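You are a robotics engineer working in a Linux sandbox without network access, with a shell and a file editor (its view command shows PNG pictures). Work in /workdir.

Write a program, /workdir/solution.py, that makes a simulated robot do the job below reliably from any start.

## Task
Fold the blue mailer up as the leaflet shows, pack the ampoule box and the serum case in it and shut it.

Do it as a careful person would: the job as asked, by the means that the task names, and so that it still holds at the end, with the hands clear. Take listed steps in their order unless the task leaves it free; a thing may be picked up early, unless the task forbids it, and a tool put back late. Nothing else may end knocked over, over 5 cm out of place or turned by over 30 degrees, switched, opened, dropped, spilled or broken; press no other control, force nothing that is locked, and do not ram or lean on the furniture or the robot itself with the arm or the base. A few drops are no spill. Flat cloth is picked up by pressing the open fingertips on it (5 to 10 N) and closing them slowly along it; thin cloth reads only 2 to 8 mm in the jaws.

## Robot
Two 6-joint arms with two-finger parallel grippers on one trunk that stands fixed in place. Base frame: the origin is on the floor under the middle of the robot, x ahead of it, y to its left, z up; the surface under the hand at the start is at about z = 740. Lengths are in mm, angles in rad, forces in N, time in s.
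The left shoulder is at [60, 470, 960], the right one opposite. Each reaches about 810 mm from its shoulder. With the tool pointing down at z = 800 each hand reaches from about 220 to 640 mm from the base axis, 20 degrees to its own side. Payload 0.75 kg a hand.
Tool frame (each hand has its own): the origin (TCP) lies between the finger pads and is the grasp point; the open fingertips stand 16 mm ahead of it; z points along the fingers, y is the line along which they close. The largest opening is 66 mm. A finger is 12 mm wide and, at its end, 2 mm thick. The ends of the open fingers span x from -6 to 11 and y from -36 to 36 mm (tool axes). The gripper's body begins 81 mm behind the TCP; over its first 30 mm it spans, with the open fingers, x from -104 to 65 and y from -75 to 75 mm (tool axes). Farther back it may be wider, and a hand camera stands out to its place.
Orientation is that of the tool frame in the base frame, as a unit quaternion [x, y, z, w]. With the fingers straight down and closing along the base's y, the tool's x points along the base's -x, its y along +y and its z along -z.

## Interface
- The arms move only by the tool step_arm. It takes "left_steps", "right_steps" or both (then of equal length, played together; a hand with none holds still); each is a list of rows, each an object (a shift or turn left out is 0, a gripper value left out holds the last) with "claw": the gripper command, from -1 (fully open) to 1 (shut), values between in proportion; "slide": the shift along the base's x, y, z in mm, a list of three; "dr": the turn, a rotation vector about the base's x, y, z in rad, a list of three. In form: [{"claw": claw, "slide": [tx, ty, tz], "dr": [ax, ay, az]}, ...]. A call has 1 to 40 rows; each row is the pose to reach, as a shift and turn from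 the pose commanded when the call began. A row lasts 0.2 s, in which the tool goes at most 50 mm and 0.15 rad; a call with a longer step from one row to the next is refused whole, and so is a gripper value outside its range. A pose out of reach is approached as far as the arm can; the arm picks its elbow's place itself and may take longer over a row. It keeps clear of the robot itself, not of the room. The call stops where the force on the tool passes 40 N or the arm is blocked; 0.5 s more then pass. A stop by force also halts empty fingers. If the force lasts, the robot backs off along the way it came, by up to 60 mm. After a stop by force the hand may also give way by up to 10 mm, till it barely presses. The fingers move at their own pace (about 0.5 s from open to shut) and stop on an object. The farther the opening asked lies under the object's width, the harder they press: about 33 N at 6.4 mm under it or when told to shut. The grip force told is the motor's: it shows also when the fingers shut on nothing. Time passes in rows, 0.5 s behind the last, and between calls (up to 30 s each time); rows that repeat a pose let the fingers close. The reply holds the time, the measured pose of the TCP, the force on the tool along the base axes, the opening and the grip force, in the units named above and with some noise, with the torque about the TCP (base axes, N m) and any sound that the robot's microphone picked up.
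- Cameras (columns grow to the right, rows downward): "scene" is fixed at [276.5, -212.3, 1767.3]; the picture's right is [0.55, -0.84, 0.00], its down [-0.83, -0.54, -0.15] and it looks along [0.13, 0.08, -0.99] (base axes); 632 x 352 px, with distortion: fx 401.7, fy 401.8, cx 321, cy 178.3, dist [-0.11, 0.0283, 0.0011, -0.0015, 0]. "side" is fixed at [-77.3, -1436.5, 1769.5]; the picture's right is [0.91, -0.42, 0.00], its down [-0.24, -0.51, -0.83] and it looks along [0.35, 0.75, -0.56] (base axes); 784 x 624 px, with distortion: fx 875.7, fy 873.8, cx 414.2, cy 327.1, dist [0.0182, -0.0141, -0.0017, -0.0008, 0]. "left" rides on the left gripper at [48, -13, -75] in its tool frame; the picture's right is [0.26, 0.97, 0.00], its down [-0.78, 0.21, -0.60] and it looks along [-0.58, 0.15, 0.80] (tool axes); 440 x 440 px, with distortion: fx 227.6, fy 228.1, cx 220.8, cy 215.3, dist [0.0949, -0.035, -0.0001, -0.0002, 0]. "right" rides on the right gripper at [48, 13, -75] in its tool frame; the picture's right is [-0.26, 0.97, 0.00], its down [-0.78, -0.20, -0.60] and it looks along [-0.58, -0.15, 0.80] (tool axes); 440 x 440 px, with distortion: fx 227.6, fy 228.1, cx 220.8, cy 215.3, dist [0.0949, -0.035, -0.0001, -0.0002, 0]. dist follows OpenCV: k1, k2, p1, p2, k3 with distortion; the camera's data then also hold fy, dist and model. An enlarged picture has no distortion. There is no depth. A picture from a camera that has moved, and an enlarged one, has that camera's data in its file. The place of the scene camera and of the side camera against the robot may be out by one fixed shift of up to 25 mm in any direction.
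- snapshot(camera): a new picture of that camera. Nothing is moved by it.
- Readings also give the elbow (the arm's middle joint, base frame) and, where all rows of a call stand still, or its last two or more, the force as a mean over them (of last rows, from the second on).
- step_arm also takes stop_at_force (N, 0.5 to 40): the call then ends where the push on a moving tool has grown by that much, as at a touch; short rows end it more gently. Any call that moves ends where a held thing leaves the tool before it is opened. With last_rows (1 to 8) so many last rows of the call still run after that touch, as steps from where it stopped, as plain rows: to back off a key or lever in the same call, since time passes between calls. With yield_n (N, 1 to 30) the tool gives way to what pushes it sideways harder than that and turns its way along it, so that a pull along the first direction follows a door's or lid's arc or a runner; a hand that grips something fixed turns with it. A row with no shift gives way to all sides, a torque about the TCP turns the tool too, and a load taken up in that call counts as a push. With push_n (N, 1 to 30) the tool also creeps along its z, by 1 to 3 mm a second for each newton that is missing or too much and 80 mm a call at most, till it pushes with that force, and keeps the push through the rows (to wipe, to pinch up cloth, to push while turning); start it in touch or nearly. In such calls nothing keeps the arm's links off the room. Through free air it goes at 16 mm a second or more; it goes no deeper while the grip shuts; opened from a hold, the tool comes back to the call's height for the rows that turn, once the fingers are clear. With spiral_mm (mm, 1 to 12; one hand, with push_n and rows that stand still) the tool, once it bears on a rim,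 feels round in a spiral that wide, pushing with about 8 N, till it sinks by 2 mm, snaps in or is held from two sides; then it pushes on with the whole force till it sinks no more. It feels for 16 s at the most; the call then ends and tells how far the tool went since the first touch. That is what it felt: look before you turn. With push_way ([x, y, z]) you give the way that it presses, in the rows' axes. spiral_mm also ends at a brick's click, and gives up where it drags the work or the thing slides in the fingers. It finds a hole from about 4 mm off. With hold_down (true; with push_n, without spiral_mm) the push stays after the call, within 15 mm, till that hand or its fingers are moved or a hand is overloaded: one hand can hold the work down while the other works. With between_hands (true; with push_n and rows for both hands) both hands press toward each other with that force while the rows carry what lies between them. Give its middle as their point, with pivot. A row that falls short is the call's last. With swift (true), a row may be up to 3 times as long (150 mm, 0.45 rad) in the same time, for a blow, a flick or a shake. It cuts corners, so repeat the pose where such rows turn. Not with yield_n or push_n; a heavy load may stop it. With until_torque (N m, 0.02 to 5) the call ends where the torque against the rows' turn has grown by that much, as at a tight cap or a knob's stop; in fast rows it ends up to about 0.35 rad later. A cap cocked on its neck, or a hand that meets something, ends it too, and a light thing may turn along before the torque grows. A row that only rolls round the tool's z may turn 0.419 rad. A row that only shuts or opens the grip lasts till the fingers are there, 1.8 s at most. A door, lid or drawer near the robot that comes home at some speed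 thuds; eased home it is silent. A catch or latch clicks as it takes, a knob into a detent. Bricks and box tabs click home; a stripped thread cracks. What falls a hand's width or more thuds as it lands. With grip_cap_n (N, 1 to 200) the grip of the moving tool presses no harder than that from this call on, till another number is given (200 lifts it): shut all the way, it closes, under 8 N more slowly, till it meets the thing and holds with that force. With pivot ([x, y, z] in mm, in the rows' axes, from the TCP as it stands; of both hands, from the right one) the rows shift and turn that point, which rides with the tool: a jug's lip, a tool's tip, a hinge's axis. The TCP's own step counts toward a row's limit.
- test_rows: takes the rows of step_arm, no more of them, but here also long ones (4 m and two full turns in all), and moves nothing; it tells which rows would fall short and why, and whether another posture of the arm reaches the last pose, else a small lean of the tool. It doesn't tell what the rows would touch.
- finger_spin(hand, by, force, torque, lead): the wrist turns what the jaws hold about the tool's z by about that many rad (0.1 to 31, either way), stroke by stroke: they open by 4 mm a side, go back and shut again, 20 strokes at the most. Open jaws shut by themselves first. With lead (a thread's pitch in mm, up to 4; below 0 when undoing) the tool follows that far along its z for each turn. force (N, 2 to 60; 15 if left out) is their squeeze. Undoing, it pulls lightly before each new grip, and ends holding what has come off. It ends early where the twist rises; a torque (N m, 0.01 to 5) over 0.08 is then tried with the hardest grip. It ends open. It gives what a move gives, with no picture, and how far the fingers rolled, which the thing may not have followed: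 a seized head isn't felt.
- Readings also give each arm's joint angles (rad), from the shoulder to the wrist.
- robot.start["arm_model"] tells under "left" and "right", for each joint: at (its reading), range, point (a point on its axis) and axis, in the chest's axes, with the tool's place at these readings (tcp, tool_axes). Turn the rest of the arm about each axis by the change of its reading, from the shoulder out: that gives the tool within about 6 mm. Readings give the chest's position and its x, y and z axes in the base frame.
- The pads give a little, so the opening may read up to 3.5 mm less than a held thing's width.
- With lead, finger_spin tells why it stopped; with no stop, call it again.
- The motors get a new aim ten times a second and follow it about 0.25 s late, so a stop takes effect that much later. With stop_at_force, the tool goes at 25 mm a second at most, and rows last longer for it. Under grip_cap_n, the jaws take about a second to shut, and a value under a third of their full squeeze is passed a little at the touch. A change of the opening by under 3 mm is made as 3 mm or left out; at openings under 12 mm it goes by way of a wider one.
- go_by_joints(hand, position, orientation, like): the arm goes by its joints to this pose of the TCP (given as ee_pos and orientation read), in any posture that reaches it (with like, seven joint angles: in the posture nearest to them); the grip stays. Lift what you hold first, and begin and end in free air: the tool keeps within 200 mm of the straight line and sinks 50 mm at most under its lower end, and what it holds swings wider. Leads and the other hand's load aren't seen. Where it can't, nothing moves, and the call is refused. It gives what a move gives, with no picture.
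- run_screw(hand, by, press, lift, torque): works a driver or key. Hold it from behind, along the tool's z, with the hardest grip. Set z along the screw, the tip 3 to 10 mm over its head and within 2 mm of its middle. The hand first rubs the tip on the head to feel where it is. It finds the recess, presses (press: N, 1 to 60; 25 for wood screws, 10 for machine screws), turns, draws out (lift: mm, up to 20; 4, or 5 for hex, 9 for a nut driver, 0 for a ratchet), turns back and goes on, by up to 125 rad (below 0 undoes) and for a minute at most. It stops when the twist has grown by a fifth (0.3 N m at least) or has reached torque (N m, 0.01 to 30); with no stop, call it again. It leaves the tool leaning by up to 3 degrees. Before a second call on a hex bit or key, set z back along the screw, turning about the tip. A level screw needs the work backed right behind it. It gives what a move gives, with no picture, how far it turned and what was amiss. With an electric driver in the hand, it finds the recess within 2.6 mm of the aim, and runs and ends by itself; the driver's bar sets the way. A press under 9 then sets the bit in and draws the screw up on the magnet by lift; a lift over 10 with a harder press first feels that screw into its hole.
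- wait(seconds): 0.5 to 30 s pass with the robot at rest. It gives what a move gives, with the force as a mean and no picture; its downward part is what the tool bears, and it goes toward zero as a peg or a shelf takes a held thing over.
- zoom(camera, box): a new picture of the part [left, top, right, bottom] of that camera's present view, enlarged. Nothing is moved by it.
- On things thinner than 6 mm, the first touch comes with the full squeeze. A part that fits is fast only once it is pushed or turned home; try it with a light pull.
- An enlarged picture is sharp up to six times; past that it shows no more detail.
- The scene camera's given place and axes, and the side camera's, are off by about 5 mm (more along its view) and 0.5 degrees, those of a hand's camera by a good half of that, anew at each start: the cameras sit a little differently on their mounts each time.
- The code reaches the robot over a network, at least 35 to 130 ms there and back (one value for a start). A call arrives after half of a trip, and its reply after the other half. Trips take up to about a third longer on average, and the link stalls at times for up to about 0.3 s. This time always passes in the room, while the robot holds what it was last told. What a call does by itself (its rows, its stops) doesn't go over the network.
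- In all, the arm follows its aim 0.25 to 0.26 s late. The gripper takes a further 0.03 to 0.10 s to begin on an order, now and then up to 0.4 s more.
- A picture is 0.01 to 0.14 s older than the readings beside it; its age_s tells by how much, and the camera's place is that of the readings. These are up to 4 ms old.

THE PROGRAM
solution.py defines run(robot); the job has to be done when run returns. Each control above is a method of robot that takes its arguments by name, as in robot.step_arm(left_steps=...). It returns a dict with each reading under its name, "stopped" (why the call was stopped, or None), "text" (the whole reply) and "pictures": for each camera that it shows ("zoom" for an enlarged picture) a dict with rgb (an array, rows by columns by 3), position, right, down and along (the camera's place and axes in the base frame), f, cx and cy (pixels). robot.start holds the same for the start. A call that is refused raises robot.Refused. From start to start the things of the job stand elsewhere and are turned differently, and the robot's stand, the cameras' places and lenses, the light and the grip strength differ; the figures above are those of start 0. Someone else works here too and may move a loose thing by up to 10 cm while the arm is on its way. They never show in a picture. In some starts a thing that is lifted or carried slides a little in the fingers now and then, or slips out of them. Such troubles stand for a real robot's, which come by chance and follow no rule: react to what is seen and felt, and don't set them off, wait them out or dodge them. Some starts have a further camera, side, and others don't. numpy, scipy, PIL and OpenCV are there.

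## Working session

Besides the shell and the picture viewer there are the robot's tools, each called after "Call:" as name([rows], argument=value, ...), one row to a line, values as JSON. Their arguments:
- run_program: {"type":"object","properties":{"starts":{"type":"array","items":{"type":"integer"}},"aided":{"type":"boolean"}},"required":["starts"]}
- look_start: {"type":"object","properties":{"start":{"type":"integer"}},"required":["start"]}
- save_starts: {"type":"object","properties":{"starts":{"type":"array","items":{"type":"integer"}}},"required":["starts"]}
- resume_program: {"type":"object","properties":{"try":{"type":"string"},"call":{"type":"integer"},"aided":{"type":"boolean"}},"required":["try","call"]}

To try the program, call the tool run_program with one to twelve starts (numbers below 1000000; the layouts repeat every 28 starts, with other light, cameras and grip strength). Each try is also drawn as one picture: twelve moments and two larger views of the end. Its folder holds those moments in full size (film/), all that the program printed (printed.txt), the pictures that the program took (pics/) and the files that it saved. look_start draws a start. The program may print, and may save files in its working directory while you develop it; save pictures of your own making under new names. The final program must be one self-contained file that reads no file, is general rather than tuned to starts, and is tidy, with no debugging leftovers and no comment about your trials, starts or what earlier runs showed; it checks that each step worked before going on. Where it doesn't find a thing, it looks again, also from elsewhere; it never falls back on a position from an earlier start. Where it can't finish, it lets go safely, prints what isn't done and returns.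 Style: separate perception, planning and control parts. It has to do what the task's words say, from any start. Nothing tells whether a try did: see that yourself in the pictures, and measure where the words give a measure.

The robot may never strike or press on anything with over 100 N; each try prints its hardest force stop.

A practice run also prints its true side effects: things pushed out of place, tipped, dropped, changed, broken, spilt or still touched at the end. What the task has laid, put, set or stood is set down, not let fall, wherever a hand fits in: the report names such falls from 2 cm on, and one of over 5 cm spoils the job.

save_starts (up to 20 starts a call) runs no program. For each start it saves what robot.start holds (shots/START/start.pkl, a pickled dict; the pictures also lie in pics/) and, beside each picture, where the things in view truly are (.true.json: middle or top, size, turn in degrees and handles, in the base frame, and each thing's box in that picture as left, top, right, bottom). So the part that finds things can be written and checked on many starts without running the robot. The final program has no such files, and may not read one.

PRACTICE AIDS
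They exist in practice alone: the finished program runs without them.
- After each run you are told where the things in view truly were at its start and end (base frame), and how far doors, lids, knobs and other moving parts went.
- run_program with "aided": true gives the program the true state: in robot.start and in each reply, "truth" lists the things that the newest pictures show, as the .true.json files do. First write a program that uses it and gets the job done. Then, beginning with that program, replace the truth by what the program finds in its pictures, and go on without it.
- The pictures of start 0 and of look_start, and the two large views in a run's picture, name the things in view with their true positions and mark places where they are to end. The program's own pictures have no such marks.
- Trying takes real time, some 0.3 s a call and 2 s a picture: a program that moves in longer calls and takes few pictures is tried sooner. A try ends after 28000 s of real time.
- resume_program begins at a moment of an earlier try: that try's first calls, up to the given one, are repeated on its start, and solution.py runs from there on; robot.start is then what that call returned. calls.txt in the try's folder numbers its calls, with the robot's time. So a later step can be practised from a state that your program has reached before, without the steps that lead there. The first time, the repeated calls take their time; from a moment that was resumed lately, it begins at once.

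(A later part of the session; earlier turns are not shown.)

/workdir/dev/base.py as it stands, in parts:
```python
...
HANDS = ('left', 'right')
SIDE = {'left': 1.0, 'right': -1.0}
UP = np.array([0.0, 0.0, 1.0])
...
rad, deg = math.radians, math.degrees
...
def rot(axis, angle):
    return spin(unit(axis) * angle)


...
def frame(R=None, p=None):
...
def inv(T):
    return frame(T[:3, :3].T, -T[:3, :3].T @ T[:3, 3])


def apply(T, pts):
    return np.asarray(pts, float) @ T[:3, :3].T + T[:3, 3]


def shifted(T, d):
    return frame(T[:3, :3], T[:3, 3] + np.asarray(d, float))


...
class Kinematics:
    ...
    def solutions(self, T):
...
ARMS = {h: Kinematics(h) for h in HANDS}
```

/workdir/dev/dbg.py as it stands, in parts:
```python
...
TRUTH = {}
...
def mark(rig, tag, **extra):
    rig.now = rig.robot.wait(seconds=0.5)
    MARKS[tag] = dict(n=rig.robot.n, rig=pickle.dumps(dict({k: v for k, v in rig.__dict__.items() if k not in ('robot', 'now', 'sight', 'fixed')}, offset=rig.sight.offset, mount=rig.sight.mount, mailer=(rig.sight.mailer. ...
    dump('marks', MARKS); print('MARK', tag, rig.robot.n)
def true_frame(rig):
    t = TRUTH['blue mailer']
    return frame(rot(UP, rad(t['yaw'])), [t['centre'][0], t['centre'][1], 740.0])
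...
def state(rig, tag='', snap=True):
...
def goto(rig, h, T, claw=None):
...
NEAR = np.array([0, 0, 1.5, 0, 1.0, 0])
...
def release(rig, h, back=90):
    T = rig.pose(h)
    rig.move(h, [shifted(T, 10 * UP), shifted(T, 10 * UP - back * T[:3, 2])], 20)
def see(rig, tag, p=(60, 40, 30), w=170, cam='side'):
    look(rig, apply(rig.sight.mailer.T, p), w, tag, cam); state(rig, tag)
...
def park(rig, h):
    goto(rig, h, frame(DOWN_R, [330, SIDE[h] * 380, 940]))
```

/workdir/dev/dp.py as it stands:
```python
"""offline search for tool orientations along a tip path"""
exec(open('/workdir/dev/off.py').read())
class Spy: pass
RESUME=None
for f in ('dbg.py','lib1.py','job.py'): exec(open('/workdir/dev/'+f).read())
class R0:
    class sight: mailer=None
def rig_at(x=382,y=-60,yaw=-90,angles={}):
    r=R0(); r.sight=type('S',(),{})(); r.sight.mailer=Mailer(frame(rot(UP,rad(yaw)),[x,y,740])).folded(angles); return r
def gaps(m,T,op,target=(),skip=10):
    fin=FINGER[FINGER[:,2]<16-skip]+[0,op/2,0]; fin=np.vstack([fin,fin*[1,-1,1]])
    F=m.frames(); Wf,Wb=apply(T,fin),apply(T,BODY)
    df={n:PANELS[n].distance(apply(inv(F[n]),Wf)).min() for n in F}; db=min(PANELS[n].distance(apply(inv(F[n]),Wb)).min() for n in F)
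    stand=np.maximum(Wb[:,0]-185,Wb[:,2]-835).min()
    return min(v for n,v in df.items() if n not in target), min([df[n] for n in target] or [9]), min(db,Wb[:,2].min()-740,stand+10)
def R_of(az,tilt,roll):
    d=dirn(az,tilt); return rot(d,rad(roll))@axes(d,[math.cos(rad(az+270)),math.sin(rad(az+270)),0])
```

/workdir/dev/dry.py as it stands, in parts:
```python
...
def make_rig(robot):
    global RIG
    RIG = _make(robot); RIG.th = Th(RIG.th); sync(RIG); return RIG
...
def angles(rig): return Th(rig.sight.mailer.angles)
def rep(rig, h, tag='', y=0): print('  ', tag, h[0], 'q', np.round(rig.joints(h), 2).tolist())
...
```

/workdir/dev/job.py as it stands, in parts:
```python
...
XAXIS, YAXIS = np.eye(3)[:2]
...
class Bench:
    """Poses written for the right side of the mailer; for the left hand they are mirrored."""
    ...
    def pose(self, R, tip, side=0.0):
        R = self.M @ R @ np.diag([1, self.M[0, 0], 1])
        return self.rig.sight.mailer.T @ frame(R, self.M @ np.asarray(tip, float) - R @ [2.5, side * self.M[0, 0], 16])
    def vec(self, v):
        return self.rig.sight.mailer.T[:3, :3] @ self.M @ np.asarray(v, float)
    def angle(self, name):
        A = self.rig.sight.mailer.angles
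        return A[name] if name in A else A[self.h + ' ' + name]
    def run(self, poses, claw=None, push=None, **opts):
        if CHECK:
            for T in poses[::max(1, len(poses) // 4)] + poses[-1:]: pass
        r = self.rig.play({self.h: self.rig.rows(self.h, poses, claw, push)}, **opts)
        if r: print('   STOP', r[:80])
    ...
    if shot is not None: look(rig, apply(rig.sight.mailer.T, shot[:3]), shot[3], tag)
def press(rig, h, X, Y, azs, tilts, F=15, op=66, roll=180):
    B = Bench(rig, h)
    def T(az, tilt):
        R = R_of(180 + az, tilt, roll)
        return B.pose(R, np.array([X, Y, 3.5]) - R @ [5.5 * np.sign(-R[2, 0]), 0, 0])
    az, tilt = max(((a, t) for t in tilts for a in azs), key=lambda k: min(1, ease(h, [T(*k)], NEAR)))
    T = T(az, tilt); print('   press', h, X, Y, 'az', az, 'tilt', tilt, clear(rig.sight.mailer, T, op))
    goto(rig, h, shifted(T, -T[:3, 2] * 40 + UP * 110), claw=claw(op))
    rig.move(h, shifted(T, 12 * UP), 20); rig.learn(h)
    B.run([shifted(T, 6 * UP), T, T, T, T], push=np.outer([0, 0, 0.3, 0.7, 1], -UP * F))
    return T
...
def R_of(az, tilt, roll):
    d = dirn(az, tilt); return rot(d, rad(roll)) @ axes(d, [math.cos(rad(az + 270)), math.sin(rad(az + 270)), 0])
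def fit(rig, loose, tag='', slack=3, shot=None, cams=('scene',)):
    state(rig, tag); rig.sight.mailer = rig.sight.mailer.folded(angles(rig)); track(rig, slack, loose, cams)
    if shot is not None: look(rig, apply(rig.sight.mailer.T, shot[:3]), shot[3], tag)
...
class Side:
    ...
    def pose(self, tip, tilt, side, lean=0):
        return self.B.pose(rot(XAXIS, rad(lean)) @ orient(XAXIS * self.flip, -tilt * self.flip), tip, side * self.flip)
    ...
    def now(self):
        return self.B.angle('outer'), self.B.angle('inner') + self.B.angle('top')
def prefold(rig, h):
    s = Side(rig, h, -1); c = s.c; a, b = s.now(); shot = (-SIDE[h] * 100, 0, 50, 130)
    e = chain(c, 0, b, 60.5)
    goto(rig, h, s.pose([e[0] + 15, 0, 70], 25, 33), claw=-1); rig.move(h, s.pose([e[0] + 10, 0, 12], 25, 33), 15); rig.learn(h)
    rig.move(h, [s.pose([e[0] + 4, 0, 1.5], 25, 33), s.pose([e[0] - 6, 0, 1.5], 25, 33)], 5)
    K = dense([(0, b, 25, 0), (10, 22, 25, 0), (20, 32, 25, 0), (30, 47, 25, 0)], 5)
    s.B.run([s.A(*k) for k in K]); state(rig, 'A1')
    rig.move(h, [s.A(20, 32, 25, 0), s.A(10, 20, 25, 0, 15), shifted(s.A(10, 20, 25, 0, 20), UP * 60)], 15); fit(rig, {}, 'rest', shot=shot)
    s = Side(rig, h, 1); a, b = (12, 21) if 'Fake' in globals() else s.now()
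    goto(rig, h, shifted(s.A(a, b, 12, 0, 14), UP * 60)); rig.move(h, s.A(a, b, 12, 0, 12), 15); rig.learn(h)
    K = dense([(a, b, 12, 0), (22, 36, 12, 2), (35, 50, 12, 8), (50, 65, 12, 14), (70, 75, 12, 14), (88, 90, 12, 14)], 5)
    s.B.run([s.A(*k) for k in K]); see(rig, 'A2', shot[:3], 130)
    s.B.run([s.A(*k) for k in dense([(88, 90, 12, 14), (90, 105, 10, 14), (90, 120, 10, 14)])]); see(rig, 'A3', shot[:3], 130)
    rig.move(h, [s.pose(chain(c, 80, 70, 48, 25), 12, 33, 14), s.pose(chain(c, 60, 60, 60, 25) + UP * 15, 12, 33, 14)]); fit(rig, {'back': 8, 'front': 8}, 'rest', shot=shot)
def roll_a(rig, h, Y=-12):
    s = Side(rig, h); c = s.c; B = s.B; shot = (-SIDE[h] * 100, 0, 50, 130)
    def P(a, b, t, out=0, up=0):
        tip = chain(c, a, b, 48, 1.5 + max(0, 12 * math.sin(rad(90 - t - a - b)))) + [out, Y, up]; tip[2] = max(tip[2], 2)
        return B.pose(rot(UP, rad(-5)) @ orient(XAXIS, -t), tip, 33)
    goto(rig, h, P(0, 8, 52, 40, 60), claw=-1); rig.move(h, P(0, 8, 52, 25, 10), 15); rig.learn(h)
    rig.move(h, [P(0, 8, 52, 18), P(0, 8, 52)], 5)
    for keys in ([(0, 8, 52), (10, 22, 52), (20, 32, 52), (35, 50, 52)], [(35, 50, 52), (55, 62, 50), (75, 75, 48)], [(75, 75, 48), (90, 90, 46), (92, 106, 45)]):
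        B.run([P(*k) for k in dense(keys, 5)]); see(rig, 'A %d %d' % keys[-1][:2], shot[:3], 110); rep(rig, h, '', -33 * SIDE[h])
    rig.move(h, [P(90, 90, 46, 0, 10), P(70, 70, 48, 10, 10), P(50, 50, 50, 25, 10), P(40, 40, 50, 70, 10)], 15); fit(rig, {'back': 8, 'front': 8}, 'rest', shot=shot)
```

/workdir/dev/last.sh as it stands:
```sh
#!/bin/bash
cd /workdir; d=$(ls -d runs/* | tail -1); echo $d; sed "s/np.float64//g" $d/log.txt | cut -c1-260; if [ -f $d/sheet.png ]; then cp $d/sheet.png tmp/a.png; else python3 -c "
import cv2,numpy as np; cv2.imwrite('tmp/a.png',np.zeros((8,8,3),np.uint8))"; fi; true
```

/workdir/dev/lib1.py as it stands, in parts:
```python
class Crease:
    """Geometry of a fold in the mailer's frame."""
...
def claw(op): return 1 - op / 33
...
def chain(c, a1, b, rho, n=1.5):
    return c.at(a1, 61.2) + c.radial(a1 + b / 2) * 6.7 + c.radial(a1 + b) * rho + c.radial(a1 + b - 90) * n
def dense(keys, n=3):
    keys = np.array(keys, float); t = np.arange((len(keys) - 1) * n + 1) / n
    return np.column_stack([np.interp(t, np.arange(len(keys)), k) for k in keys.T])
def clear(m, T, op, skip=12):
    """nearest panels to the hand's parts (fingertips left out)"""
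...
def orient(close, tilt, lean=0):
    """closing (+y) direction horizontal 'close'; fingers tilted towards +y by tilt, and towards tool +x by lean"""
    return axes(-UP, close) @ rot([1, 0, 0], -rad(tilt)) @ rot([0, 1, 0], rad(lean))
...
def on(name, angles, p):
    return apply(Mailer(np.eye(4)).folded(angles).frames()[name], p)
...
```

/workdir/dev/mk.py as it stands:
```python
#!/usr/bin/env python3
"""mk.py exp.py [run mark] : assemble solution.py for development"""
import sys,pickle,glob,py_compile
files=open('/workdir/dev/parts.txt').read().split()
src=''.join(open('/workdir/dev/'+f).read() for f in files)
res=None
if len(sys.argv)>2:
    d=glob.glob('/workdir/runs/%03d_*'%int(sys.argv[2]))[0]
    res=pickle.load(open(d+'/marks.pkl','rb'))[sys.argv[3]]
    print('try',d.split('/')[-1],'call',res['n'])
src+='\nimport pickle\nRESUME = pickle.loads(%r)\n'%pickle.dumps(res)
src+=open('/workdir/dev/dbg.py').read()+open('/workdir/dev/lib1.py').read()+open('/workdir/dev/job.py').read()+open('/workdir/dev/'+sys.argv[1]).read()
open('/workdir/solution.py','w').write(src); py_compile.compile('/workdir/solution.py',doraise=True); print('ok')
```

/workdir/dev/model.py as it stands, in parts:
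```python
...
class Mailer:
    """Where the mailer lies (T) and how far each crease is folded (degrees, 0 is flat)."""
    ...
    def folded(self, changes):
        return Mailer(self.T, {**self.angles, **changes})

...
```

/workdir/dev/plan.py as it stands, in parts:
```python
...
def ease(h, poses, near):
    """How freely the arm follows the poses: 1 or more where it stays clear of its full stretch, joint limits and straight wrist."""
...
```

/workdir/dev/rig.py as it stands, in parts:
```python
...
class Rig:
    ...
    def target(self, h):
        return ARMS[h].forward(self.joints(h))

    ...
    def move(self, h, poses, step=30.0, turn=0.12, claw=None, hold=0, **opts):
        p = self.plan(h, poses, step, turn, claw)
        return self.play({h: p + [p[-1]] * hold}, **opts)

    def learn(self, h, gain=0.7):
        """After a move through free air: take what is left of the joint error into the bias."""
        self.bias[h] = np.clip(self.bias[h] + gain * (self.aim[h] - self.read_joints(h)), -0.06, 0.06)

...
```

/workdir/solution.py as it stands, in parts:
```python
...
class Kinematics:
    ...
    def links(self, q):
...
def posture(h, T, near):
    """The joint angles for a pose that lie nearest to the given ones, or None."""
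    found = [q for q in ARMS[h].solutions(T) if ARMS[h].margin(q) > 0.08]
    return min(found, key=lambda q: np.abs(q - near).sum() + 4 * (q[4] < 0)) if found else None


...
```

View /workdir/tmp/a.png

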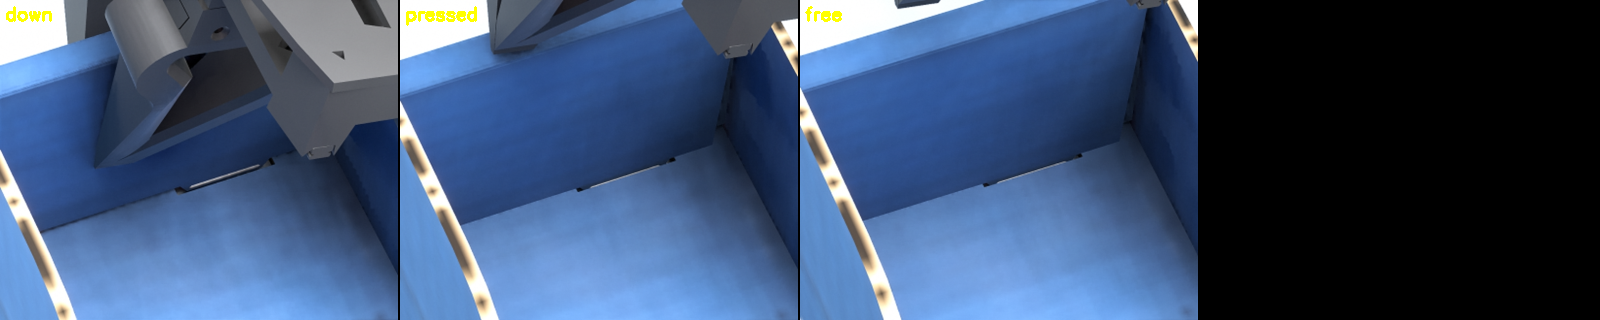

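```bash
cd /workdir/dev
python3 - <<'E'
s=open('job.py').read()
s=s.replace("def press(rig, h, X, Y, azs, tilts, F=15, op=66, roll=180):","def press(rig, h, X, Y, azs, tilts, F=15, op=66, roll=180, z=3.5):").replace("np.array([X, Y, 3.5]) - R @ [5.5 * np.sign","np.array([X, Y, z]) - R @ [5.5 * np.sign")
i=s.index('def prefold'); j=s.index('def roll_a'); s=s[:i]+s[j:]
s+='''
def roll_b(rig, h):
    s = Side(rig, h); B = s.Bp; shot = lambda t: see(rig, t, (-SIDE[h] * 90, 0, 45), 90)
    goto(rig, h, shifted(B(52, 55, 8), s.B.vec([110, -20, 30])))
    rig.move(h, [shifted(B(52, 55, 8, n=25), UP * 20), B(52, 55, 8, n=12)], 15, claw=-1); rig.learn(h)
    rig.move(h, [B(*k) for k in dense([(52, 55, 8), (60, 65, 8), (75, 80, 8), (90, 100, 8), (90, 120, 5), (90, 140, 0)])], 15); shot('B140')
    O = [36, 32, 28, 24, 20, 16, 12, 8, 4, 0, 0, 0]
    s.B.run([B(90, 140, 0, o) for o in (60, 52, 45, 40)] + [s.pose([96, 0, 28], 0, max(o, 9) / 2, 14) for o in O], claw=[claw(o) for o in [60, 52, 45, 40] + O], push=-UP * 2); state(rig, 'squeezed')
    for z, F in ((26, 8), (24, 14), (22, 20)):
        s.B.run([s.pose([96, 0, z], 0, 4.5, 14)] * 3, push=-UP * F); print('   grip', rig.now[h + '_finger_force'], rig.now[h + '_opening']); state(rig)
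    rig.move(h, s.pose([96, 0, 26], 0, 4, 14), claw=claw(30), hold=3)
    rig.move(h, s.pose([96, 0, 85], 0, 4, 14), 20); shot('rolled')
def wall_top(rig, h, F=18):
    return press(rig, h, 87, -18, (0, -10), (35, 42), F=F, op=44, z=66)
def item_grip(c, yaw, lean=14):
    R = rot(UP, rad(yaw)) @ rot(XAXIS, rad(lean)) @ orient(XAXIS, 0)
    return frame(R, np.array(c) - R @ [2.5, 0, 16] - UP * 4)
def pack(rig, h, t, X, nudge_to=None):
    M = rig.sight.mailer.T; yaw = deg(math.atan2(M[1, 0], M[0, 0])); B = Bench(rig, h)
    b = item_grip(apply(M, [X, 4, 12]), yaw)
    a = max((item_grip([*t['centre'][:2], 749], t['yaw'] + s) for s in (90, -90)), key=lambda T: min(1, ease(h, [T, shifted(T, UP * 110)], NEAR)))
    goto(rig, h, shifted(a, UP * 70), claw=-1); rig.move(h, shifted(a, UP * 25), 15); rig.learn(h); rig.move(h, a, 10)
    rig.move(h, a, claw=claw(46), hold=4); op = rig.now[h + '_opening']; print('   grip', op, rig.now[h + '_finger_force'])
    rig.move(h, shifted(a, UP * 110), 20)
    goto(rig, h, shifted(b, B.vec([170, -30, 100]))); rig.move(h, [shifted(b, UP * 95), shifted(b, UP * 70)], 20); rig.learn(h)
    print('   ', clear(rig.sight.mailer, b, 57))
    rig.move(h, shifted(b, UP * 8), 15); rig.move(h, b, 4); rig.move(h, b, claw=claw(op + 7), hold=3); rig.move(h, shifted(b, UP * 40), 10)
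    if nudge_to:
        P = lambda x, z: item_grip(apply(M, [x, 4, z + 4]), yaw)
        rig.move(h, P(X + 40, 40), claw=1, hold=2); rig.move(h, [P(X + 40, 12), P(nudge_to + 32, 12), P(nudge_to + 40, 14), P(0, 40)], 6)
    rig.move(h, [shifted(b, UP * 95), shifted(b, B.vec([170, -30, 100]))], 25)
'''
open('job.py','w').write(s)
E
cat > e33.py <<'E'
def main(robot):
    rig = make_rig(robot); fake = 'Fake' in globals()
    if fake: rig.sight.mailer = rig.sight.mailer.folded({'back': 86, 'front': 90, 'right outer': 90, 'right top': 90, 'right inner': 90})
    rig.move('right', shifted(rig.target('right'), Bench(rig, 'right').vec([150, -20, 30])))
    h = 'left'; T = rig.pose(h); rig.move(h, shifted(T, UP * 2), claw=claw(50), hold=2); release(rig, h, 100); fit(rig, {'back': 8, 'front': 8}, 'uncinched')
    wall_top(rig, 'right'); fit(rig, {'back': 8, 'front': 8}, 'held')
    roll_a(rig, h); roll_b(rig, h)
    if fake: rig.sight.mailer = rig.sight.mailer.folded({'left outer': 90, 'left top': 90, 'left inner': 90})
    rig.move(h, shifted(rig.target(h), Bench(rig, h).vec([150, -20, 30]))); wall_top(rig, h); state(rig, 'top')
    for h in HANDS: release(rig, h); park(rig, h)
    fit(rig, {'back': 8, 'front': 8, 'lid': 8}, 'box'); mark(rig, 'box')
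    if not fake: TRUTH['ampoule box'] = dict(centre=[555, 246], yaw=45); TRUTH['serum case'] = dict(centre=[412, -496], yaw=93)
    else: TRUTH['ampoule box'] = dict(centre=[555, 246], yaw=45)
    pack(rig, 'left', TRUTH['ampoule box'], -27, -44); see(rig, 'ampoule', (0, 0, 30), 120, 'scene'); print(TRUTH['ampoule box']['centre'], TRUTH['ampoule box']['yaw'])
    pack(rig, 'right', TRUTH['serum case'], 24); see(rig, 'serum', (0, 0, 30), 120, 'scene'); print(TRUTH['serum case']['centre'], TRUTH['serum case']['yaw'])
    fit(rig, {'back': 8, 'front': 8, 'lid': 8}, 'packed'); mark(rig, 'packed')
E
python3 mk.py e33.py 48 rolled; python3 dry.py 2>&1| grep -v ' q ' | awk '!s[$0]++'
```

```text
try 048_start1 call 480
ok
   !! ['left'] line [1104, 590] ['body z 9.00']
   press right 87 -18 az 0 tilt 35 body:RW 0
   !! ['left'] line [1106, 1067, 913] ['limit 0.02']
Traceback (most recent call last):
  File "/workdir/dev/dry.py", line 42, in <module>
    main(Fake())
    ~~~~^^^^^^^^
  File "<string>", line 1106, in main
  File "<string>", line 1067, in roll_a
  File "<string>", line 913, in run
  File "<string>", line 559, in rows
Unreachable: left hand
```

```bash
cd /workdir/dev; cat > t7.py <<'E'
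exec(open('/workdir/dev/dp.py').read())
base={'back':86,'front':90,'right back ear':80,'right front ear':80,'right wing':14}
keys=[(0,10),(20,32),(50,62),(70,75),(88,90),(92,106)]
c=Crease(rig_at(),[93.2,0,1.5],[1,0,0],1)
for y in (-56,-20):
  for tilt in (45,50,55):
    for az in (175,185,195):
        out=[]
        for a,b in keys:
            rig=rig_at(y=y,angles={**base,'right outer':a,'right top':b*.65,'right inner':b*.35})
            R=rot(UP,rad(az-180))@orient(XAXIS,-tilt)
            tip=chain(c,a,b,48)+[0,-22,0]
            T={h:Bench(rig,h).pose(R,tip,33) for h in HANDS}
            q=[s for s in ARMS['left'].solutions(T['left']) if s[4]>0][0]
            g=gaps(rig.sight.mailer,T['right'],66,['right inner','right top'])
            out.append('%2.0f %2.0f q4=%4.2f q5=%4.2f'%(min(g[0],99),min(g[2],99),q[4],q[5]%(2*np.pi)))
        print(y,tilt,az,' | '.join(out))
E
python3 t7.py
```

```text
-56 45 175 64 48 q4=0.59 q5=2.29 | 59 72 q4=0.57 q5=2.62 | 53 51 q4=0.52 q5=3.03 | 38 23 q4=0.49 q5=3.17 | 20 23 q4=0.45 q5=3.19 |  4 23 q4=0.44 q5=3.13
-56 45 185 64 48 q4=0.69 q5=2.36 | 63 69 q4=0.70 q5=2.63 | 53 41 q4=0.68 q5=2.96 | 38 13 q4=0.65 q5=3.07 | 20 13 q4=0.62 q5=3.10 |  4 13 q4=0.60 q5=3.06
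-56 45 195 62 48 q4=0.81 q5=2.40 | 64 64 q4=0.84 q5=2.62 | 45 31 q4=0.84 q5=2.90 | 29  8 q4=0.82 q5=3.00 | 19  5 q4=0.79 q5=3.03 |  2  5 q4=0.77 q5=3.00
-56 50 175 64 39 q4=0.68 q5=2.14 | 63 71 q4=0.63 q5=2.42 | 51 55 q4=0.54 q5=2.77 | 36 22 q4=0.50 q5=2.88 | 16 22 q4=0.46 q5=2.88 |  0 21 q4=0.45 q5=2.81
-56 50 185 64 39 q4=0.77 q5=2.23 | 65 69 q4=0.76 q5=2.47 | 51 45 q4=0.71 q5=2.78 | 36 10 q4=0.67 q5=2.87 | 16 10 q4=0.63 q5=2.89 |  0 10 q4=0.62 q5=2.84
-56 50 195 62 39 q4=0.88 q5=2.29 | 63 64 q4=0.90 q5=2.50 | 45 34 q4=0.87 q5=2.76 | 29  5 q4=0.84 q5=2.85 | 15  1 q4=0.80 q5=2.88 |  0  1 q4=0.79 q5=2.84
-56 55 175 65 30 q4=0.79 q5=2.02 | 64 69 q4=0.72 q5=2.26 | 50 59 q4=0.60 q5=2.55 | 35 23 q4=0.54 q5=2.62 | 12 21 q4=0.51 q5=2.60 |  0 21 q4=0.51 q5=2.53
-56 55 185 65 30 q4=0.86 q5=2.12 | 64 69 q4=0.84 q5=2.34 | 50 48 q4=0.75 q5=2.61 | 35  9 q4=0.70 q5=2.69 | 12  8 q4=0.67 q5=2.69 |  0  7 q4=0.66 q5=2.64
-56 55 195 63 30 q4=0.96 q5=2.20 | 62 63 q4=0.96 q5=2.39 | 46 34 q4=0.91 q5=2.63 | 28  1 q4=0.87 q5=2.71 | 11  0 q4=0.83 q5=2.73 |  0  0 q4=0.82 q5=2.69
-20 45 175 64 48 q4=0.64 q5=2.22 | 59 72 q4=0.61 q5=2.54 | 53 51 q4=0.55 q5=2.91 | 38 23 q4=0.51 q5=3.03 | 20 23 q4=0.47 q5=3.03 |  4 23 q4=0.45 q5=2.95
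-20 45 185 64 48 q4=0.73 q5=2.29 | 63 69 q4=0.74 q5=2.55 | 53 41 q4=0.71 q5=2.86 | 38 13 q4=0.67 q5=2.96 | 20 13 q4=0.63 q5=2.97 |  4 13 q4=0.61 q5=2.92
-20 45 195 62 48 q4=0.84 q5=2.33 | 64 64 q4=0.87 q5=2.54 | 45 31 q4=0.86 q5=2.81 | 29  8 q4=0.83 q5=2.90 | 19  5 q4=0.79 q5=2.92 |  2  5 q4=0.77 q5=2.88
-20 50 175 64 39 q4=0.73 q5=2.09 | 63 71 q4=0.69 q5=2.36 | 51 55 q4=0.59 q5=2.68 | 36 22 q4=0.53 q5=2.76 | 16 22 q4=0.49 q5=2.74 |  0 21 q4=0.49 q5=2.66
-20 50 185 64 39 q4=0.81 q5=2.17 | 65 69 q4=0.81 q5=2.41 | 51 45 q4=0.74 q5=2.69 | 36 10 q4=0.70 q5=2.77 | 16 10 q4=0.65 q5=2.77 |  0 10 q4=0.64 q5=2.71
-20 50 195 62 39 q4=0.91 q5=2.23 | 63 64 q4=0.93 q5=2.43 | 45 34 q4=0.90 q5=2.68 | 29  5 q4=0.86 q5=2.76 | 15  1 q4=0.82 q5=2.77 |  0  1 q4=0.80 q5=2.73
-20 55 175 65 30 q4=0.83 q5=1.98 | 64 69 q4=0.77 q5=2.22 | 50 59 q4=0.65 q5=2.48 | 35 23 q4=0.59 q5=2.53 | 12 21 q4=0.56 q5=2.50 |  0 21 q4=0.56 q5=2.43
-20 55 185 65 30 q4=0.90 q5=2.07 | 64 69 q4=0.88 q5=2.29 | 50 48 q4=0.80 q5=2.54 | 35  9 q4=0.74 q5=2.60 | 12  8 q4=0.70 q5=2.59 |  0  7 q4=0.70 q5=2.53
-20 55 195 63 30 q4=0.99 q5=2.14 | 62 63 q4=1.00 q5=2.33 | 46 34 q4=0.95 q5=2.56 | 28  1 q4=0.90 q5=2.63 | 11  0 q4=0.86 q5=2.63 |  0  0 q4=0.85 q5=2.59
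```

```bash
cd /workdir/dev; python3 - <<'E'
s=open('job.py').read()
s=s.replace("def roll_a(rig, h, Y=-12)","def roll_a(rig, h, Y=-18)").replace("[(35, 50, 52), (55, 62, 50), (75, 75, 48)], [(75, 75, 48), (90, 90, 46), (92, 106, 45)]","[(35, 50, 52), (55, 62, 52), (75, 75, 52), (90, 90, 52), (91, 100, 51)]").replace("P(90, 90, 46, 0, 10), P(70, 70, 48, 10, 10), P(50, 50, 50, 25, 10), P(40, 40, 50, 70, 10)","P(90, 90, 52, 0, 10), P(70, 70, 52, 10, 10), P(50, 50, 52, 25, 10), P(40, 40, 52, 70, 10)")
s=s.replace("press(rig, h, 87, -18, (0, -10), (35, 42), F=F, op=44, z=66)","press(rig, h, 87, -20, (-10,), (30, 24), F=F, op=36, z=66)")
open('job.py','w').write(s)
E
python3 mk.py e33.py 48 rolled; python3 dry.py 2>&1| grep -v ' q ' | awk '!s[$0]++'
```

```text
try 048_start1 call 480
ok
   !! ['left'] line [1104, 590] ['body z 9.00']
   press right 87 -20 az -10 tilt 30 body:RW 10
   grip 0.2 0.0
   press left 87 -20 az -10 tilt 30 
   grip 46.0 0.2
    -:LFE 0 -:LBE 1 -:LT 5 -:LI 4
Traceback (most recent call last):
  File "/workdir/dev/dry.py", line 42, in <module>
    main(Fake())
    ~~~~^^^^^^^^
  File "<string>", line 1113, in main
  File "<string>", line 1098, in pack
  File "<string>", line 589, in move
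  File "<string>", line 586, in plan
  File "<string>", line 559, in rows
Unreachable: left hand
```

```bash
cd /workdir/dev; sed -n 1098p ../solution.py | cut -c1-200; cat > t8.py <<'E'
exec(open('/workdir/dev/dp.py').read())
rig=rig_at(y=-56); M=rig.sight.mailer.T
for h,X in (('left',-27),('left',13),('right',24)):
  for z in (12,50,110):
    b=item_grip(apply(M,[X,4,z]),-90); q=posture(h,b,NEAR); print(h,X,z,None if q is None else (np.round(q,2).tolist(), round(np.linalg.norm(ARMS[h].links(q)[1]-ARMS[h].shoulder))))
E
python3 t8.py
```

```text
        rig.move(h, P(X + 40, 40), claw=1, hold=2); rig.move(h, [P(X + 40, 12), P(nudge_to + 32, 12), P(nudge_to + 40, 14), P(0, 40)], 6)
left -27 12 ([1.07, 1.03, 0.91, -0.24, 1.1, -1.97], 568)
left -27 50 ([1.07, 0.97, 0.9, -0.23, 1.17, -1.99], 569)
left -27 110 ([1.07, 0.9, 0.83, -0.22, 1.3, -2.02], 576)
left 13 12 None
left 13 50 None
left 13 110 None
right 24 12 ([0.96, 0.72, 1.54, -0.29, 0.77, -1.98], 475)
right 24 50 ([0.96, 0.64, 1.53, -0.27, 0.85, -2.01], 476)
right 24 110 ([0.96, 0.54, 1.49, -0.24, 0.99, -2.06], 484)
```

```bash
cd /workdir/dev; python3 - <<'E'
s=open('job.py').read()
i=s.index("    if nudge_to:"); j=s.index("    rig.move(h, [shifted(b, UP * 95), shifted(b, B.vec([170, -30, 100]))], 25)")
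s=s[:i]+s[j:]
s+='''def shove(rig, x0, x1):
    h = 'right'; s = Side(rig, h); P = lambda x, z: s.pose([x, 4, z], 8, 0, 14)
    goto(rig, h, P(190, 110), claw=1); rig.move(h, [P(x0 + 15, 100), P(x0 + 15, 30)], 20); rig.learn(h)
    rig.move(h, [P(x0 + 12, 11), P(x1 + 5.5, 11), P(x0 + 15, 14)], 5); rig.move(h, [P(x0 + 15, 100), P(190, 110)], 25)
'''
open('job.py','w').write(s)
s=open('e33.py').read()
s=s.replace("pack(rig, 'left', TRUTH['ampoule box'], -27, -44); ","pack(rig, 'left', TRUTH['ampoule box'], -27); park(rig, 'left'); shove(rig, -1, -18); ")
open('e33.py','w').write(s)
E
python3 mk.py e33.py 48 rolled; python3 dry.py 2>&1| grep -v ' q ' | awk '!s[$0]++'
```

```text
try 048_start1 call 480
ok
   !! ['left'] line [1105, 590] ['body z 9.00']
   press right 87 -20 az -10 tilt 30 body:RW 10
   grip 0.2 0.0
   press left 87 -20 az -10 tilt 30 
   grip 46.0 0.2
    -:LFE 0 -:LBE 1 -:LT 5 -:LI 4
   !! ['left'] line [1114, 1096, 590] ['-step -0.21']
[555, 246] 45
    
[412, -496] 93
```

Call:
resume_program(try="048_start1", call=480, aided=true)

```text
start 1: the program ran to its end; ended at 772 s after 141 calls; force stops 0; side effects: none; picture: runs/049_start1/film.png
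truly, at the start (base frame, mm): blue mailer middle [380.0, -159.0, 741.0], turned -94.0 degrees; ampoule box middle [359.0, 198.0, 749.0], turned 43.0 degrees; blue mailer inside top [384.0, -160.0, 743.0], turned -94.0 degrees; serum case middle [412.0, -496.0, 749.0], turned 93.0 degrees; blue mailer left inner wall middle [392.0, 31.0, 741.0], turned to 0.0 degrees (shut 90.0, open 0.0); blue mailer left wall top middle [390.0, -2.0, 741.0], turned to 0.0 degrees (shut 90.0, open 0.0); blue mailer left outer wall middle [388.0, -36.0, 741.0], turned to -0.0 degrees (shut 90.0, open 0.0); blue mailer left front ear middle [299.0, -38.0, 741.0], turned to -0.0 degrees (shut 90.0, open 0.0); blue mailer right inner wall middle [367.0, -350.0, 741.0], turned to 0.0 degrees (shut 90.0, open 0.0); blue mailer right wall top middle [369.0, -317.0, 741.0], turned to 0.0 degrees (shut 90.0, open 0.0); blue mailer left back ear middle [475.0, -49.0, 741.0], turned to 0.0 degrees (shut 90.0, open 0.0); blue mailer right outer wall middle [372.0, -283.0, 741.0], turned to -0.0 degrees (shut 90.0, open 0.0); blue mailer right back ear middle [460.0, -281.0, 741.0], turned to 0.0 degrees (shut 90.0, open 0.0); blue mailer right front ear middle [284.0, -269.0, 741.0], turned to -0.0 degrees (shut 90.0, open 0.0); blue mailer front wall middle [291.0, -154.0, 741.0], turned to 0.0 degrees (shut 90.0, open 0.0); blue mailer back wall middle [469.0, -165.0, 741.0], turned to -0.0 degrees (shut 90.0, open 0.0)
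truly, at the end (base frame, mm): blue mailer middle [372.0, -54.0, 741.0], turned -90.0 degrees; ampoule box middle [377.0, -15.0, 752.0], turned 177.0 degrees; blue mailer inside top [376.0, -54.0, 743.0], turned -90.0 degrees; serum case middle [375.0, -83.0, 752.0], turned 180.0 degrees; blue mailer right lid wing middle [427.0, -158.0, 861.0], turned to 13.0 degrees (shut 90.0, open 0.0); blue mailer right wall top middle [372.0, -144.0, 803.0], turned to 81.2 degrees (shut 90.0, open 0.0); blue mailer right outer wall middle [372.0, -148.0, 772.0], turned to 89.6 degrees (shut 90.0, open 0.0); blue mailer right inner wall middle [372.0, -141.0, 774.0], turned to 98.1 degrees (shut 90.0, open 0.0); scrap tray middle [360.0, 410.0, 755.0], turned -90.0 degrees; blue mailer lid middle [432.0, -54.0, 860.0], turned to 0.5 degrees (shut 90.0, open 0.0); blue mailer front wall middle [313.0, -54.0, 772.0], turned to 89.4 degrees (shut 90.0, open 0.0); blue mailer tuck flap middle [432.0, -54.0, 944.0], turned to 0.1 degrees (shut 90.0, open 0.0); blue mailer back wall middle [432.0, -54.0, 772.0], turned to 89.4 degrees (shut 90.0, open 0.0); element middle [310.0, 555.0, 762.0], turned -90.0 degrees; clogged element middle [460.0, 560.0, 762.0], turned -90.0 degrees; blue mailer left wall top middle [373.0, 36.0, 803.0], turned to 82.4 degrees (shut 90.0, open 0.0)
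truly, parts that move: blue mailer left inner wall turns from 90 (shut) to 0 (open) degrees: 0 at the start, 0 to 109 on the way, 96.9 at the end; blue mailer left wall top turns from 90 (shut) to 0 (open) degrees: 0 at the start, 0 to 99.1 on the way, 82.4 at the end; blue mailer left outer wall turns from 90 (shut) to 0 (open) degrees: -0 at the start, -0 to 90.4 on the way, 89.6 at the end; blue mailer left front ear turns from 90 (shut) to 0 (open) degrees: -0 at the start, -0 to 119.2 on the way, 89.5 at the end; blue mailer right inner wall turns from 90 (shut) to 0 (open) degrees: 0 at the start, 0 to 110.7 on the way, 98.1 at the end; blue mailer right wall top turns from 90 (shut) to 0 (open) degrees: 0 at the start, 0 to 81.9 on the way, 81.2 at the end; blue mailer left back ear turns from 90 (shut) to 0 (open) degrees: 0 at the start, 0 to 109.6 on the way, 89.5 at the end; blue mailer right outer wall turns from 90 (shut) to 0 (open) degrees: -0 at the start, -0 to 90.3 on the way, 89.6 at the end
```

```bash
cd /workdir; dev/last.sh
```

```text
runs/049_start1
[uncinched] t=583 ([378.0, -54.0, 741.0], -93.0, 0) FW=87 LBE=80 LFE=75 LIW=3 LWT=5 RFE=90 RIW=99 RLW=14 ROW=90 RWT=80
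   track [379.7 -53.6] yaw -92.4 [521. 479.] {'B': (87, (0.1)), 'F': (87, (0.3))}
   press right 87 -20 az -10 tilt 30 body:RW 7
[held] t=594 ([378.0, -54.0, 742.0], -92.0, 0) FW=87 LBE=80 LFE=75 LIW=3 LWT=5 RBE=90 RFE=90 RIW=99 RLW=14 ROW=90 RWT=80
   track [378.9 -53.8] yaw -92.3 [415. 400.] {'B': (87, (0.1)), 'F': (87, (0.3))}
[A 35 50] t=612 ([377.0, -54.0, 743.0], -92.0, 1) FW=87 LFE=82 LIW=15 LOW=41 LWT=22 RBE=90 RFE=90 RIW=99 RLW=14 ROW=90 RWT=80
   l tip [-153.3  -18.    87.2] aim [-152.4  -18.    90.1] F [-2.9 -0.9 -4.7] q 1.51 0.66 2.57 op 66.0  
[A 91 100] t=617 ([376.0, -55.0, 742.0], -92.0, 0) FW=87 LFE=90 LIW=14 LOW=90 LWT=85 RBE=90 RFE=90 RIW=99 RLW=14 ROW=90 RWT=81
   l tip [-39.4 -17.1  57.8] aim [-39.5 -18.   59.2] F [-7.1 -5.8  3.8] q 1.48 0.50 2.79 op 65.5  
[rest] t=621 ([376.0, -55.0, 742.0], -92.0, 0) BW=88 FW=87 LIW=6 LWT=43 RBE=90 RFE=90 RIW=99 RLW=14 ROW=90 RWT=81
   track [378.  -54.5] yaw -91.8 [365. 255.] {'B': (88, (0.1)), 'F': (87, (0.3))}
[B140] t=645 ([375.0, -55.0, 741.0], -91.0, 0) BW=88 FW=88 LBE=90 LFE=90 LIW=31 LOW=90 LWT=99 RBE=90 RFE=90 RIW=98 RLW=14 ROW=90 RWT=81
[squeezed] t=650 ([375.0, -55.0, 741.0], -91.0, 0) BW=88 FW=88 LBE=90 LIW=100 LOW=89 LWT=73 RFE=90 RIW=98 RLW=14 ROW=90 RWT=81
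   grip 15.3 12.5
[] t=651 ([375.0, -55.0, 741.0], -91.0, 0) BW=88 FW=88 LBE=90 LIW=102 LOW=90 LWT=72 RFE=90 RIW=98 RLW=14 ROW=90 RWT=81
   grip 15.1 12.5
[] t=653 ([375.0, -55.0, 741.0], -91.0, 0) BW=88 FW=88 LBE=90 LIW=102 LOW=89 LWT=72 RFE=90 RIW=98 RLW=14 ROW=90 RWT=81
   grip 10.4 10.5
[] t=654 ([375.0, -54.0, 741.0], -91.0, 0) BW=88 FW=88 LBE=90 LIW=100 LOW=90 LWT=81 RFE=90 RIW=98 RLW=14 ROW=90 RWT=81
[rolled] t=658 ([375.0, -54.0, 742.0], -91.0, 0) BW=89 FW=89 LBE=90 LIW=98 LOW=90 LWT=81 RFE=90 RIW=98 RLW=14 ROW=90 RWT=81
   press left 87 -20 az -10 tilt 30 -:LI 4
[top] t=669 ([374.0, -54.0, 741.0], -91.0, 0) BW=89 FW=89 LBE=90 LIW=98 LOW=90 LWT=82 RBE=90 RIW=98 RLW=13 ROW=90 RWT=81
[box] t=682 ([372.0, -55.0, 741.0], -90.0, 0) FW=89 LWT=82 RBE=90 RIW=98 RLW=13 ROW=90 RWT=81
   track [375.3 -54.7] yaw -90.1 [478. 355.] {'B': (89, (0.4)), 'F': (89, (0.3)), 'L': (1, (0.5))}
MARK box 575
   grip 50.2 19.4
    -:LI 4
[ampoule] t=741 ([373.0, -54.0, 741.0], -90.0, 0) BW=89 FW=89 RFE=90 RIW=98 RLW=13 ROW=90 RWT=81
[378.0, -15.0, 752.0] 177.0
   grip 50.2 13.7
    
[serum] t=769 ([372.0, -54.0, 741.0], -90.0, 0) BW=89 FW=89 RFE=90 RIW=98 RLW=13 ROW=90 RWT=81
[375.0, -83.0, 752.0] 180.0
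[packed] t=769 ([372.0, -54.0, 741.0], -90.0, 0) BW=89 FW=89 RFE=90 RIW=98 RLW=13 ROW=90 RWT=81
   track [373.9 -54. ] yaw -90.2 [488. 343.] {'B': (89, (0.4)), 'F': (88, (0.3)), 'L': (1, (0.5))}
MARK packed 621
```

View /workdir/tmp/a.png

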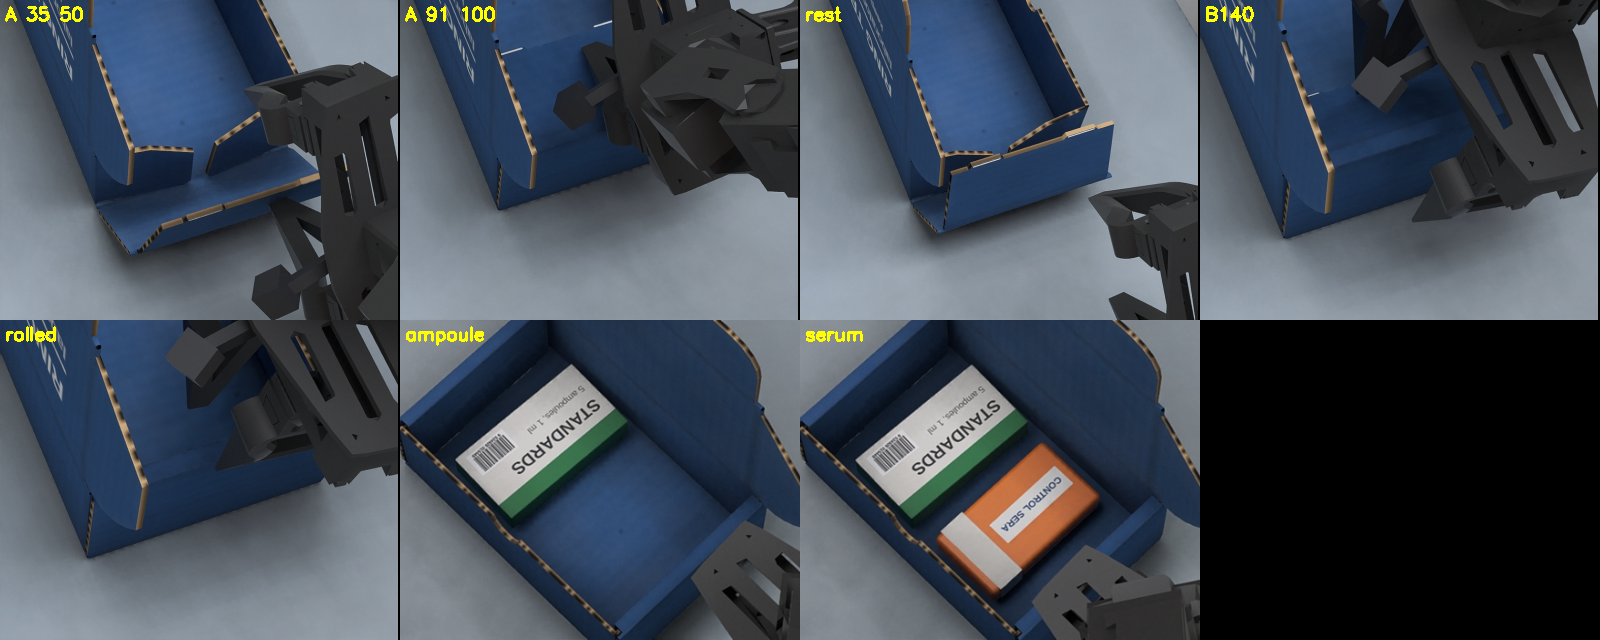

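```bash
cd /workdir/dev
cat >> job.py <<'E'
def seat(rig, h, F=20):
    s = Side(rig, h); P = lambda z: s.pose([87, 0, z], 0, 0, 14)
    goto(rig, h, shifted(P(110), s.B.vec([110, -20, 0])), claw=1); rig.move(h, [P(100), P(75)], 20); rig.learn(h)
    s.B.run([P(70), P(66), P(66), P(66), P(66), P(66)], push=np.outer([0, 0, .3, .7, 1, 1], -UP * F)); rep(rig, h, 'top'); state(rig, 'seat')
    rig.move(h, [P(70), P(100), shifted(P(110), s.B.vec([110, -20, 0]))], 25)
def lid_at(B, name, p, **ang):
    return on(name, {'back': B.angle('back'), 'lid': B.angle('lid'), **{k.replace('wing', 'right wing'): v for k, v in ang.items()}}, p)
R_WING = R_of(180, 72, 180)
def pinch_wing(rig, h):
    B = Bench(rig, h); T = B.pose(R_WING, lid_at(B, 'right wing', [112, 193, 1.5], wing=0))
    goto(rig, h, shifted(T, -T[:3, 2] * 70), claw=-1); rig.move(h, T, 20); rig.learn(h); rig.move(h, T, claw=1, hold=4); print('   pinch', rig.now[h + '_opening'], rig.now[h + '_finger_force'])
def fold_tuck(rig, h, top=110):
    B = Bench(rig, h); P = lambda t: B.pose(R_of(180, 52, 180), lid_at(B, 'tuck', [45, 234.9 + 38, -2], tuck=t))
    goto(rig, h, shifted(P(-40), B.vec([120, 10, 30])), claw=1); rig.move(h, P(-40), 25); rig.learn(h)
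    B.run([P(t) for t in np.linspace(-35, top, 16)]); state(rig, 'tuck')
    rig.move(h, [P(top - 20), P(50), shifted(P(30), B.vec([120, 10, 30]))], 20); state(rig, 'rest')
def fold_wing(rig, h, tight=0):
    B = Bench(rig, h); side = np.sign(R_WING[1, 1])
    P = lambda w, op=66: B.pose(R_WING, lid_at(B, 'right wing', [81.6 + 36, 190, -2], wing=w), -side * op / 2)
    goto(rig, h, shifted(P(-45), B.vec([80, 0, 20])), claw=-1); rig.move(h, P(-45), 20); rig.learn(h)
    B.run([P(w) for w in np.linspace(-35, 135, 18)]); state(rig, 'wing')
    K = [(135, 54), (138, 42), (145, 30), (155, 21), (165, 14), (170, 10)]
    B.run([P(*k) for k in K] + [P(*K[-1])] * 3, claw=[claw(k[1]) for k in K] + [claw(tight)] * 3); state(rig, 'squeezed'); print('   grip', rig.now[h + '_opening'], rig.now[h + '_finger_force'])
    return P
def leave_wing(rig, h, P):
    B = Bench(rig, h)
    B.run([P(160, 30), P(140, 50), P(120), P(100), P(85), P(70)], claw=[claw(30), claw(50), -1, -1, -1, -1]); rig.move(h, shifted(P(70), B.vec([90, 0, 20])), 25)
def shut(rig, h, r=26, t1=110, X=20):
    B = Bench(rig, h); R = R_of(180, 15, 0); side = np.sign(R[1, 1]); t0 = B.angle('tuck')
    def G(f, t):
        front = lid_at(B, 'tuck', [X, 234.9 + r, -1], lid=f, tuck=t)
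        a, b = (lid_at(B, 'lid', [X, y, -1], lid=f) for y in (120, 230))
        rear = a + (b - a) * (front[2] - a[2]) / (b[2] - a[2])
        op = min(66, rear[1] - front[1] - 2)
        return B.pose(R, front + [0, 1, 0], -side * op / 2), op
    T, op = G(0, t0); goto(rig, h, shifted(T, B.vec([60, 15, 50])), claw=claw(50)); rig.move(h, shifted(T, B.vec([0, 0, 30])), 20); rig.learn(h)
    for keys in ([(0, t0), (5, 85), (12, t1)], [(12, t1), (25, t1), (35, t1)], [(35, t1), (45, t1), (55, t1)], [(55, t1), (60, t1), (66, t1 - 4)]):
        g = [G(*k) for k in dense(keys, 3)]; B.run([k[0] for k in g], claw=[claw(k[1]) for k in g]); see(rig, 'lid %d op %d' % (keys[-1][0], g[-1][1]), (0, 0, 80), 130)
    rear = apply(inv(rig.sight.mailer.T) @ g[-1][0], [2.5, side * g[-1][1] / 2, 16]); d = np.linalg.norm((rear - lid_at(B, 'lid', [X, 120, 1.5]))[1:])
    P = lambda f: B.pose(R, lid_at(B, 'lid', [X, 120 + d, -1], lid=f), side * 33)
    B.run([P(f) for f in (66, 67, 68)], claw=[claw(k) for k in np.linspace(g[-1][1], 66, 3)])
    B.run([P(f) for f in np.linspace(70, 90, 8)]); see(rig, 'down', (0, 0, 60), 110)
    B.run([P(90)] * 4, push=-UP * 6); see(rig, 'pressed', (0, 0, 60), 110)
    rig.move(h, [P(88), P(60)], 5); see(rig, 'free', (0, 0, 60), 110)
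E
cat > e34.py <<'E'
def main(robot):
    rig = make_rig(robot); fake = 'Fake' in globals()
    if not fake: state(rig); rig.sight.mailer = Mailer(true_frame(rig), rig.sight.mailer.angles)
    for h in HANDS: seat(rig, h)
    pinch_wing(rig, 'left'); state(rig, 'pinched'); mark(rig, 'pinched')
    fold_tuck(rig, 'right'); P = fold_wing(rig, 'right'); see(rig, 'right wing', (0, 40, 120), 150)
    rig.move('left', rig.target('left'), claw=-1, hold=2); release(rig, 'left', 70)
    Q = fold_wing(rig, 'left'); see(rig, 'left wing', (0, 40, 120), 150)
    leave_wing(rig, 'right', P); leave_wing(rig, 'left', Q); see(rig, 'rest', (0, 40, 120), 150)
    if not fake: rig.sight.mailer = Mailer(true_frame(rig), {**rig.sight.mailer.angles, **angles(rig)})
    else: rig.sight.mailer = rig.sight.mailer.folded({'tuck': 60, 'left wing': 85, 'right wing': 85})
    press(rig, 'left', 92, -25, (-10,), (45,), F=12, op=30, z=65); mark(rig, 'wings')
    shut(rig, 'right')
E
python3 mk.py e34.py 49 packed; python3 dry.py 2>&1| grep -v ' q ' | awk '!s[$0]++'
```

```text
try 049_start1 call 621
ok
   pinch 0 0.2
   grip 0.0 0.2
   press left 92 -25 az -10 tilt 45 
```

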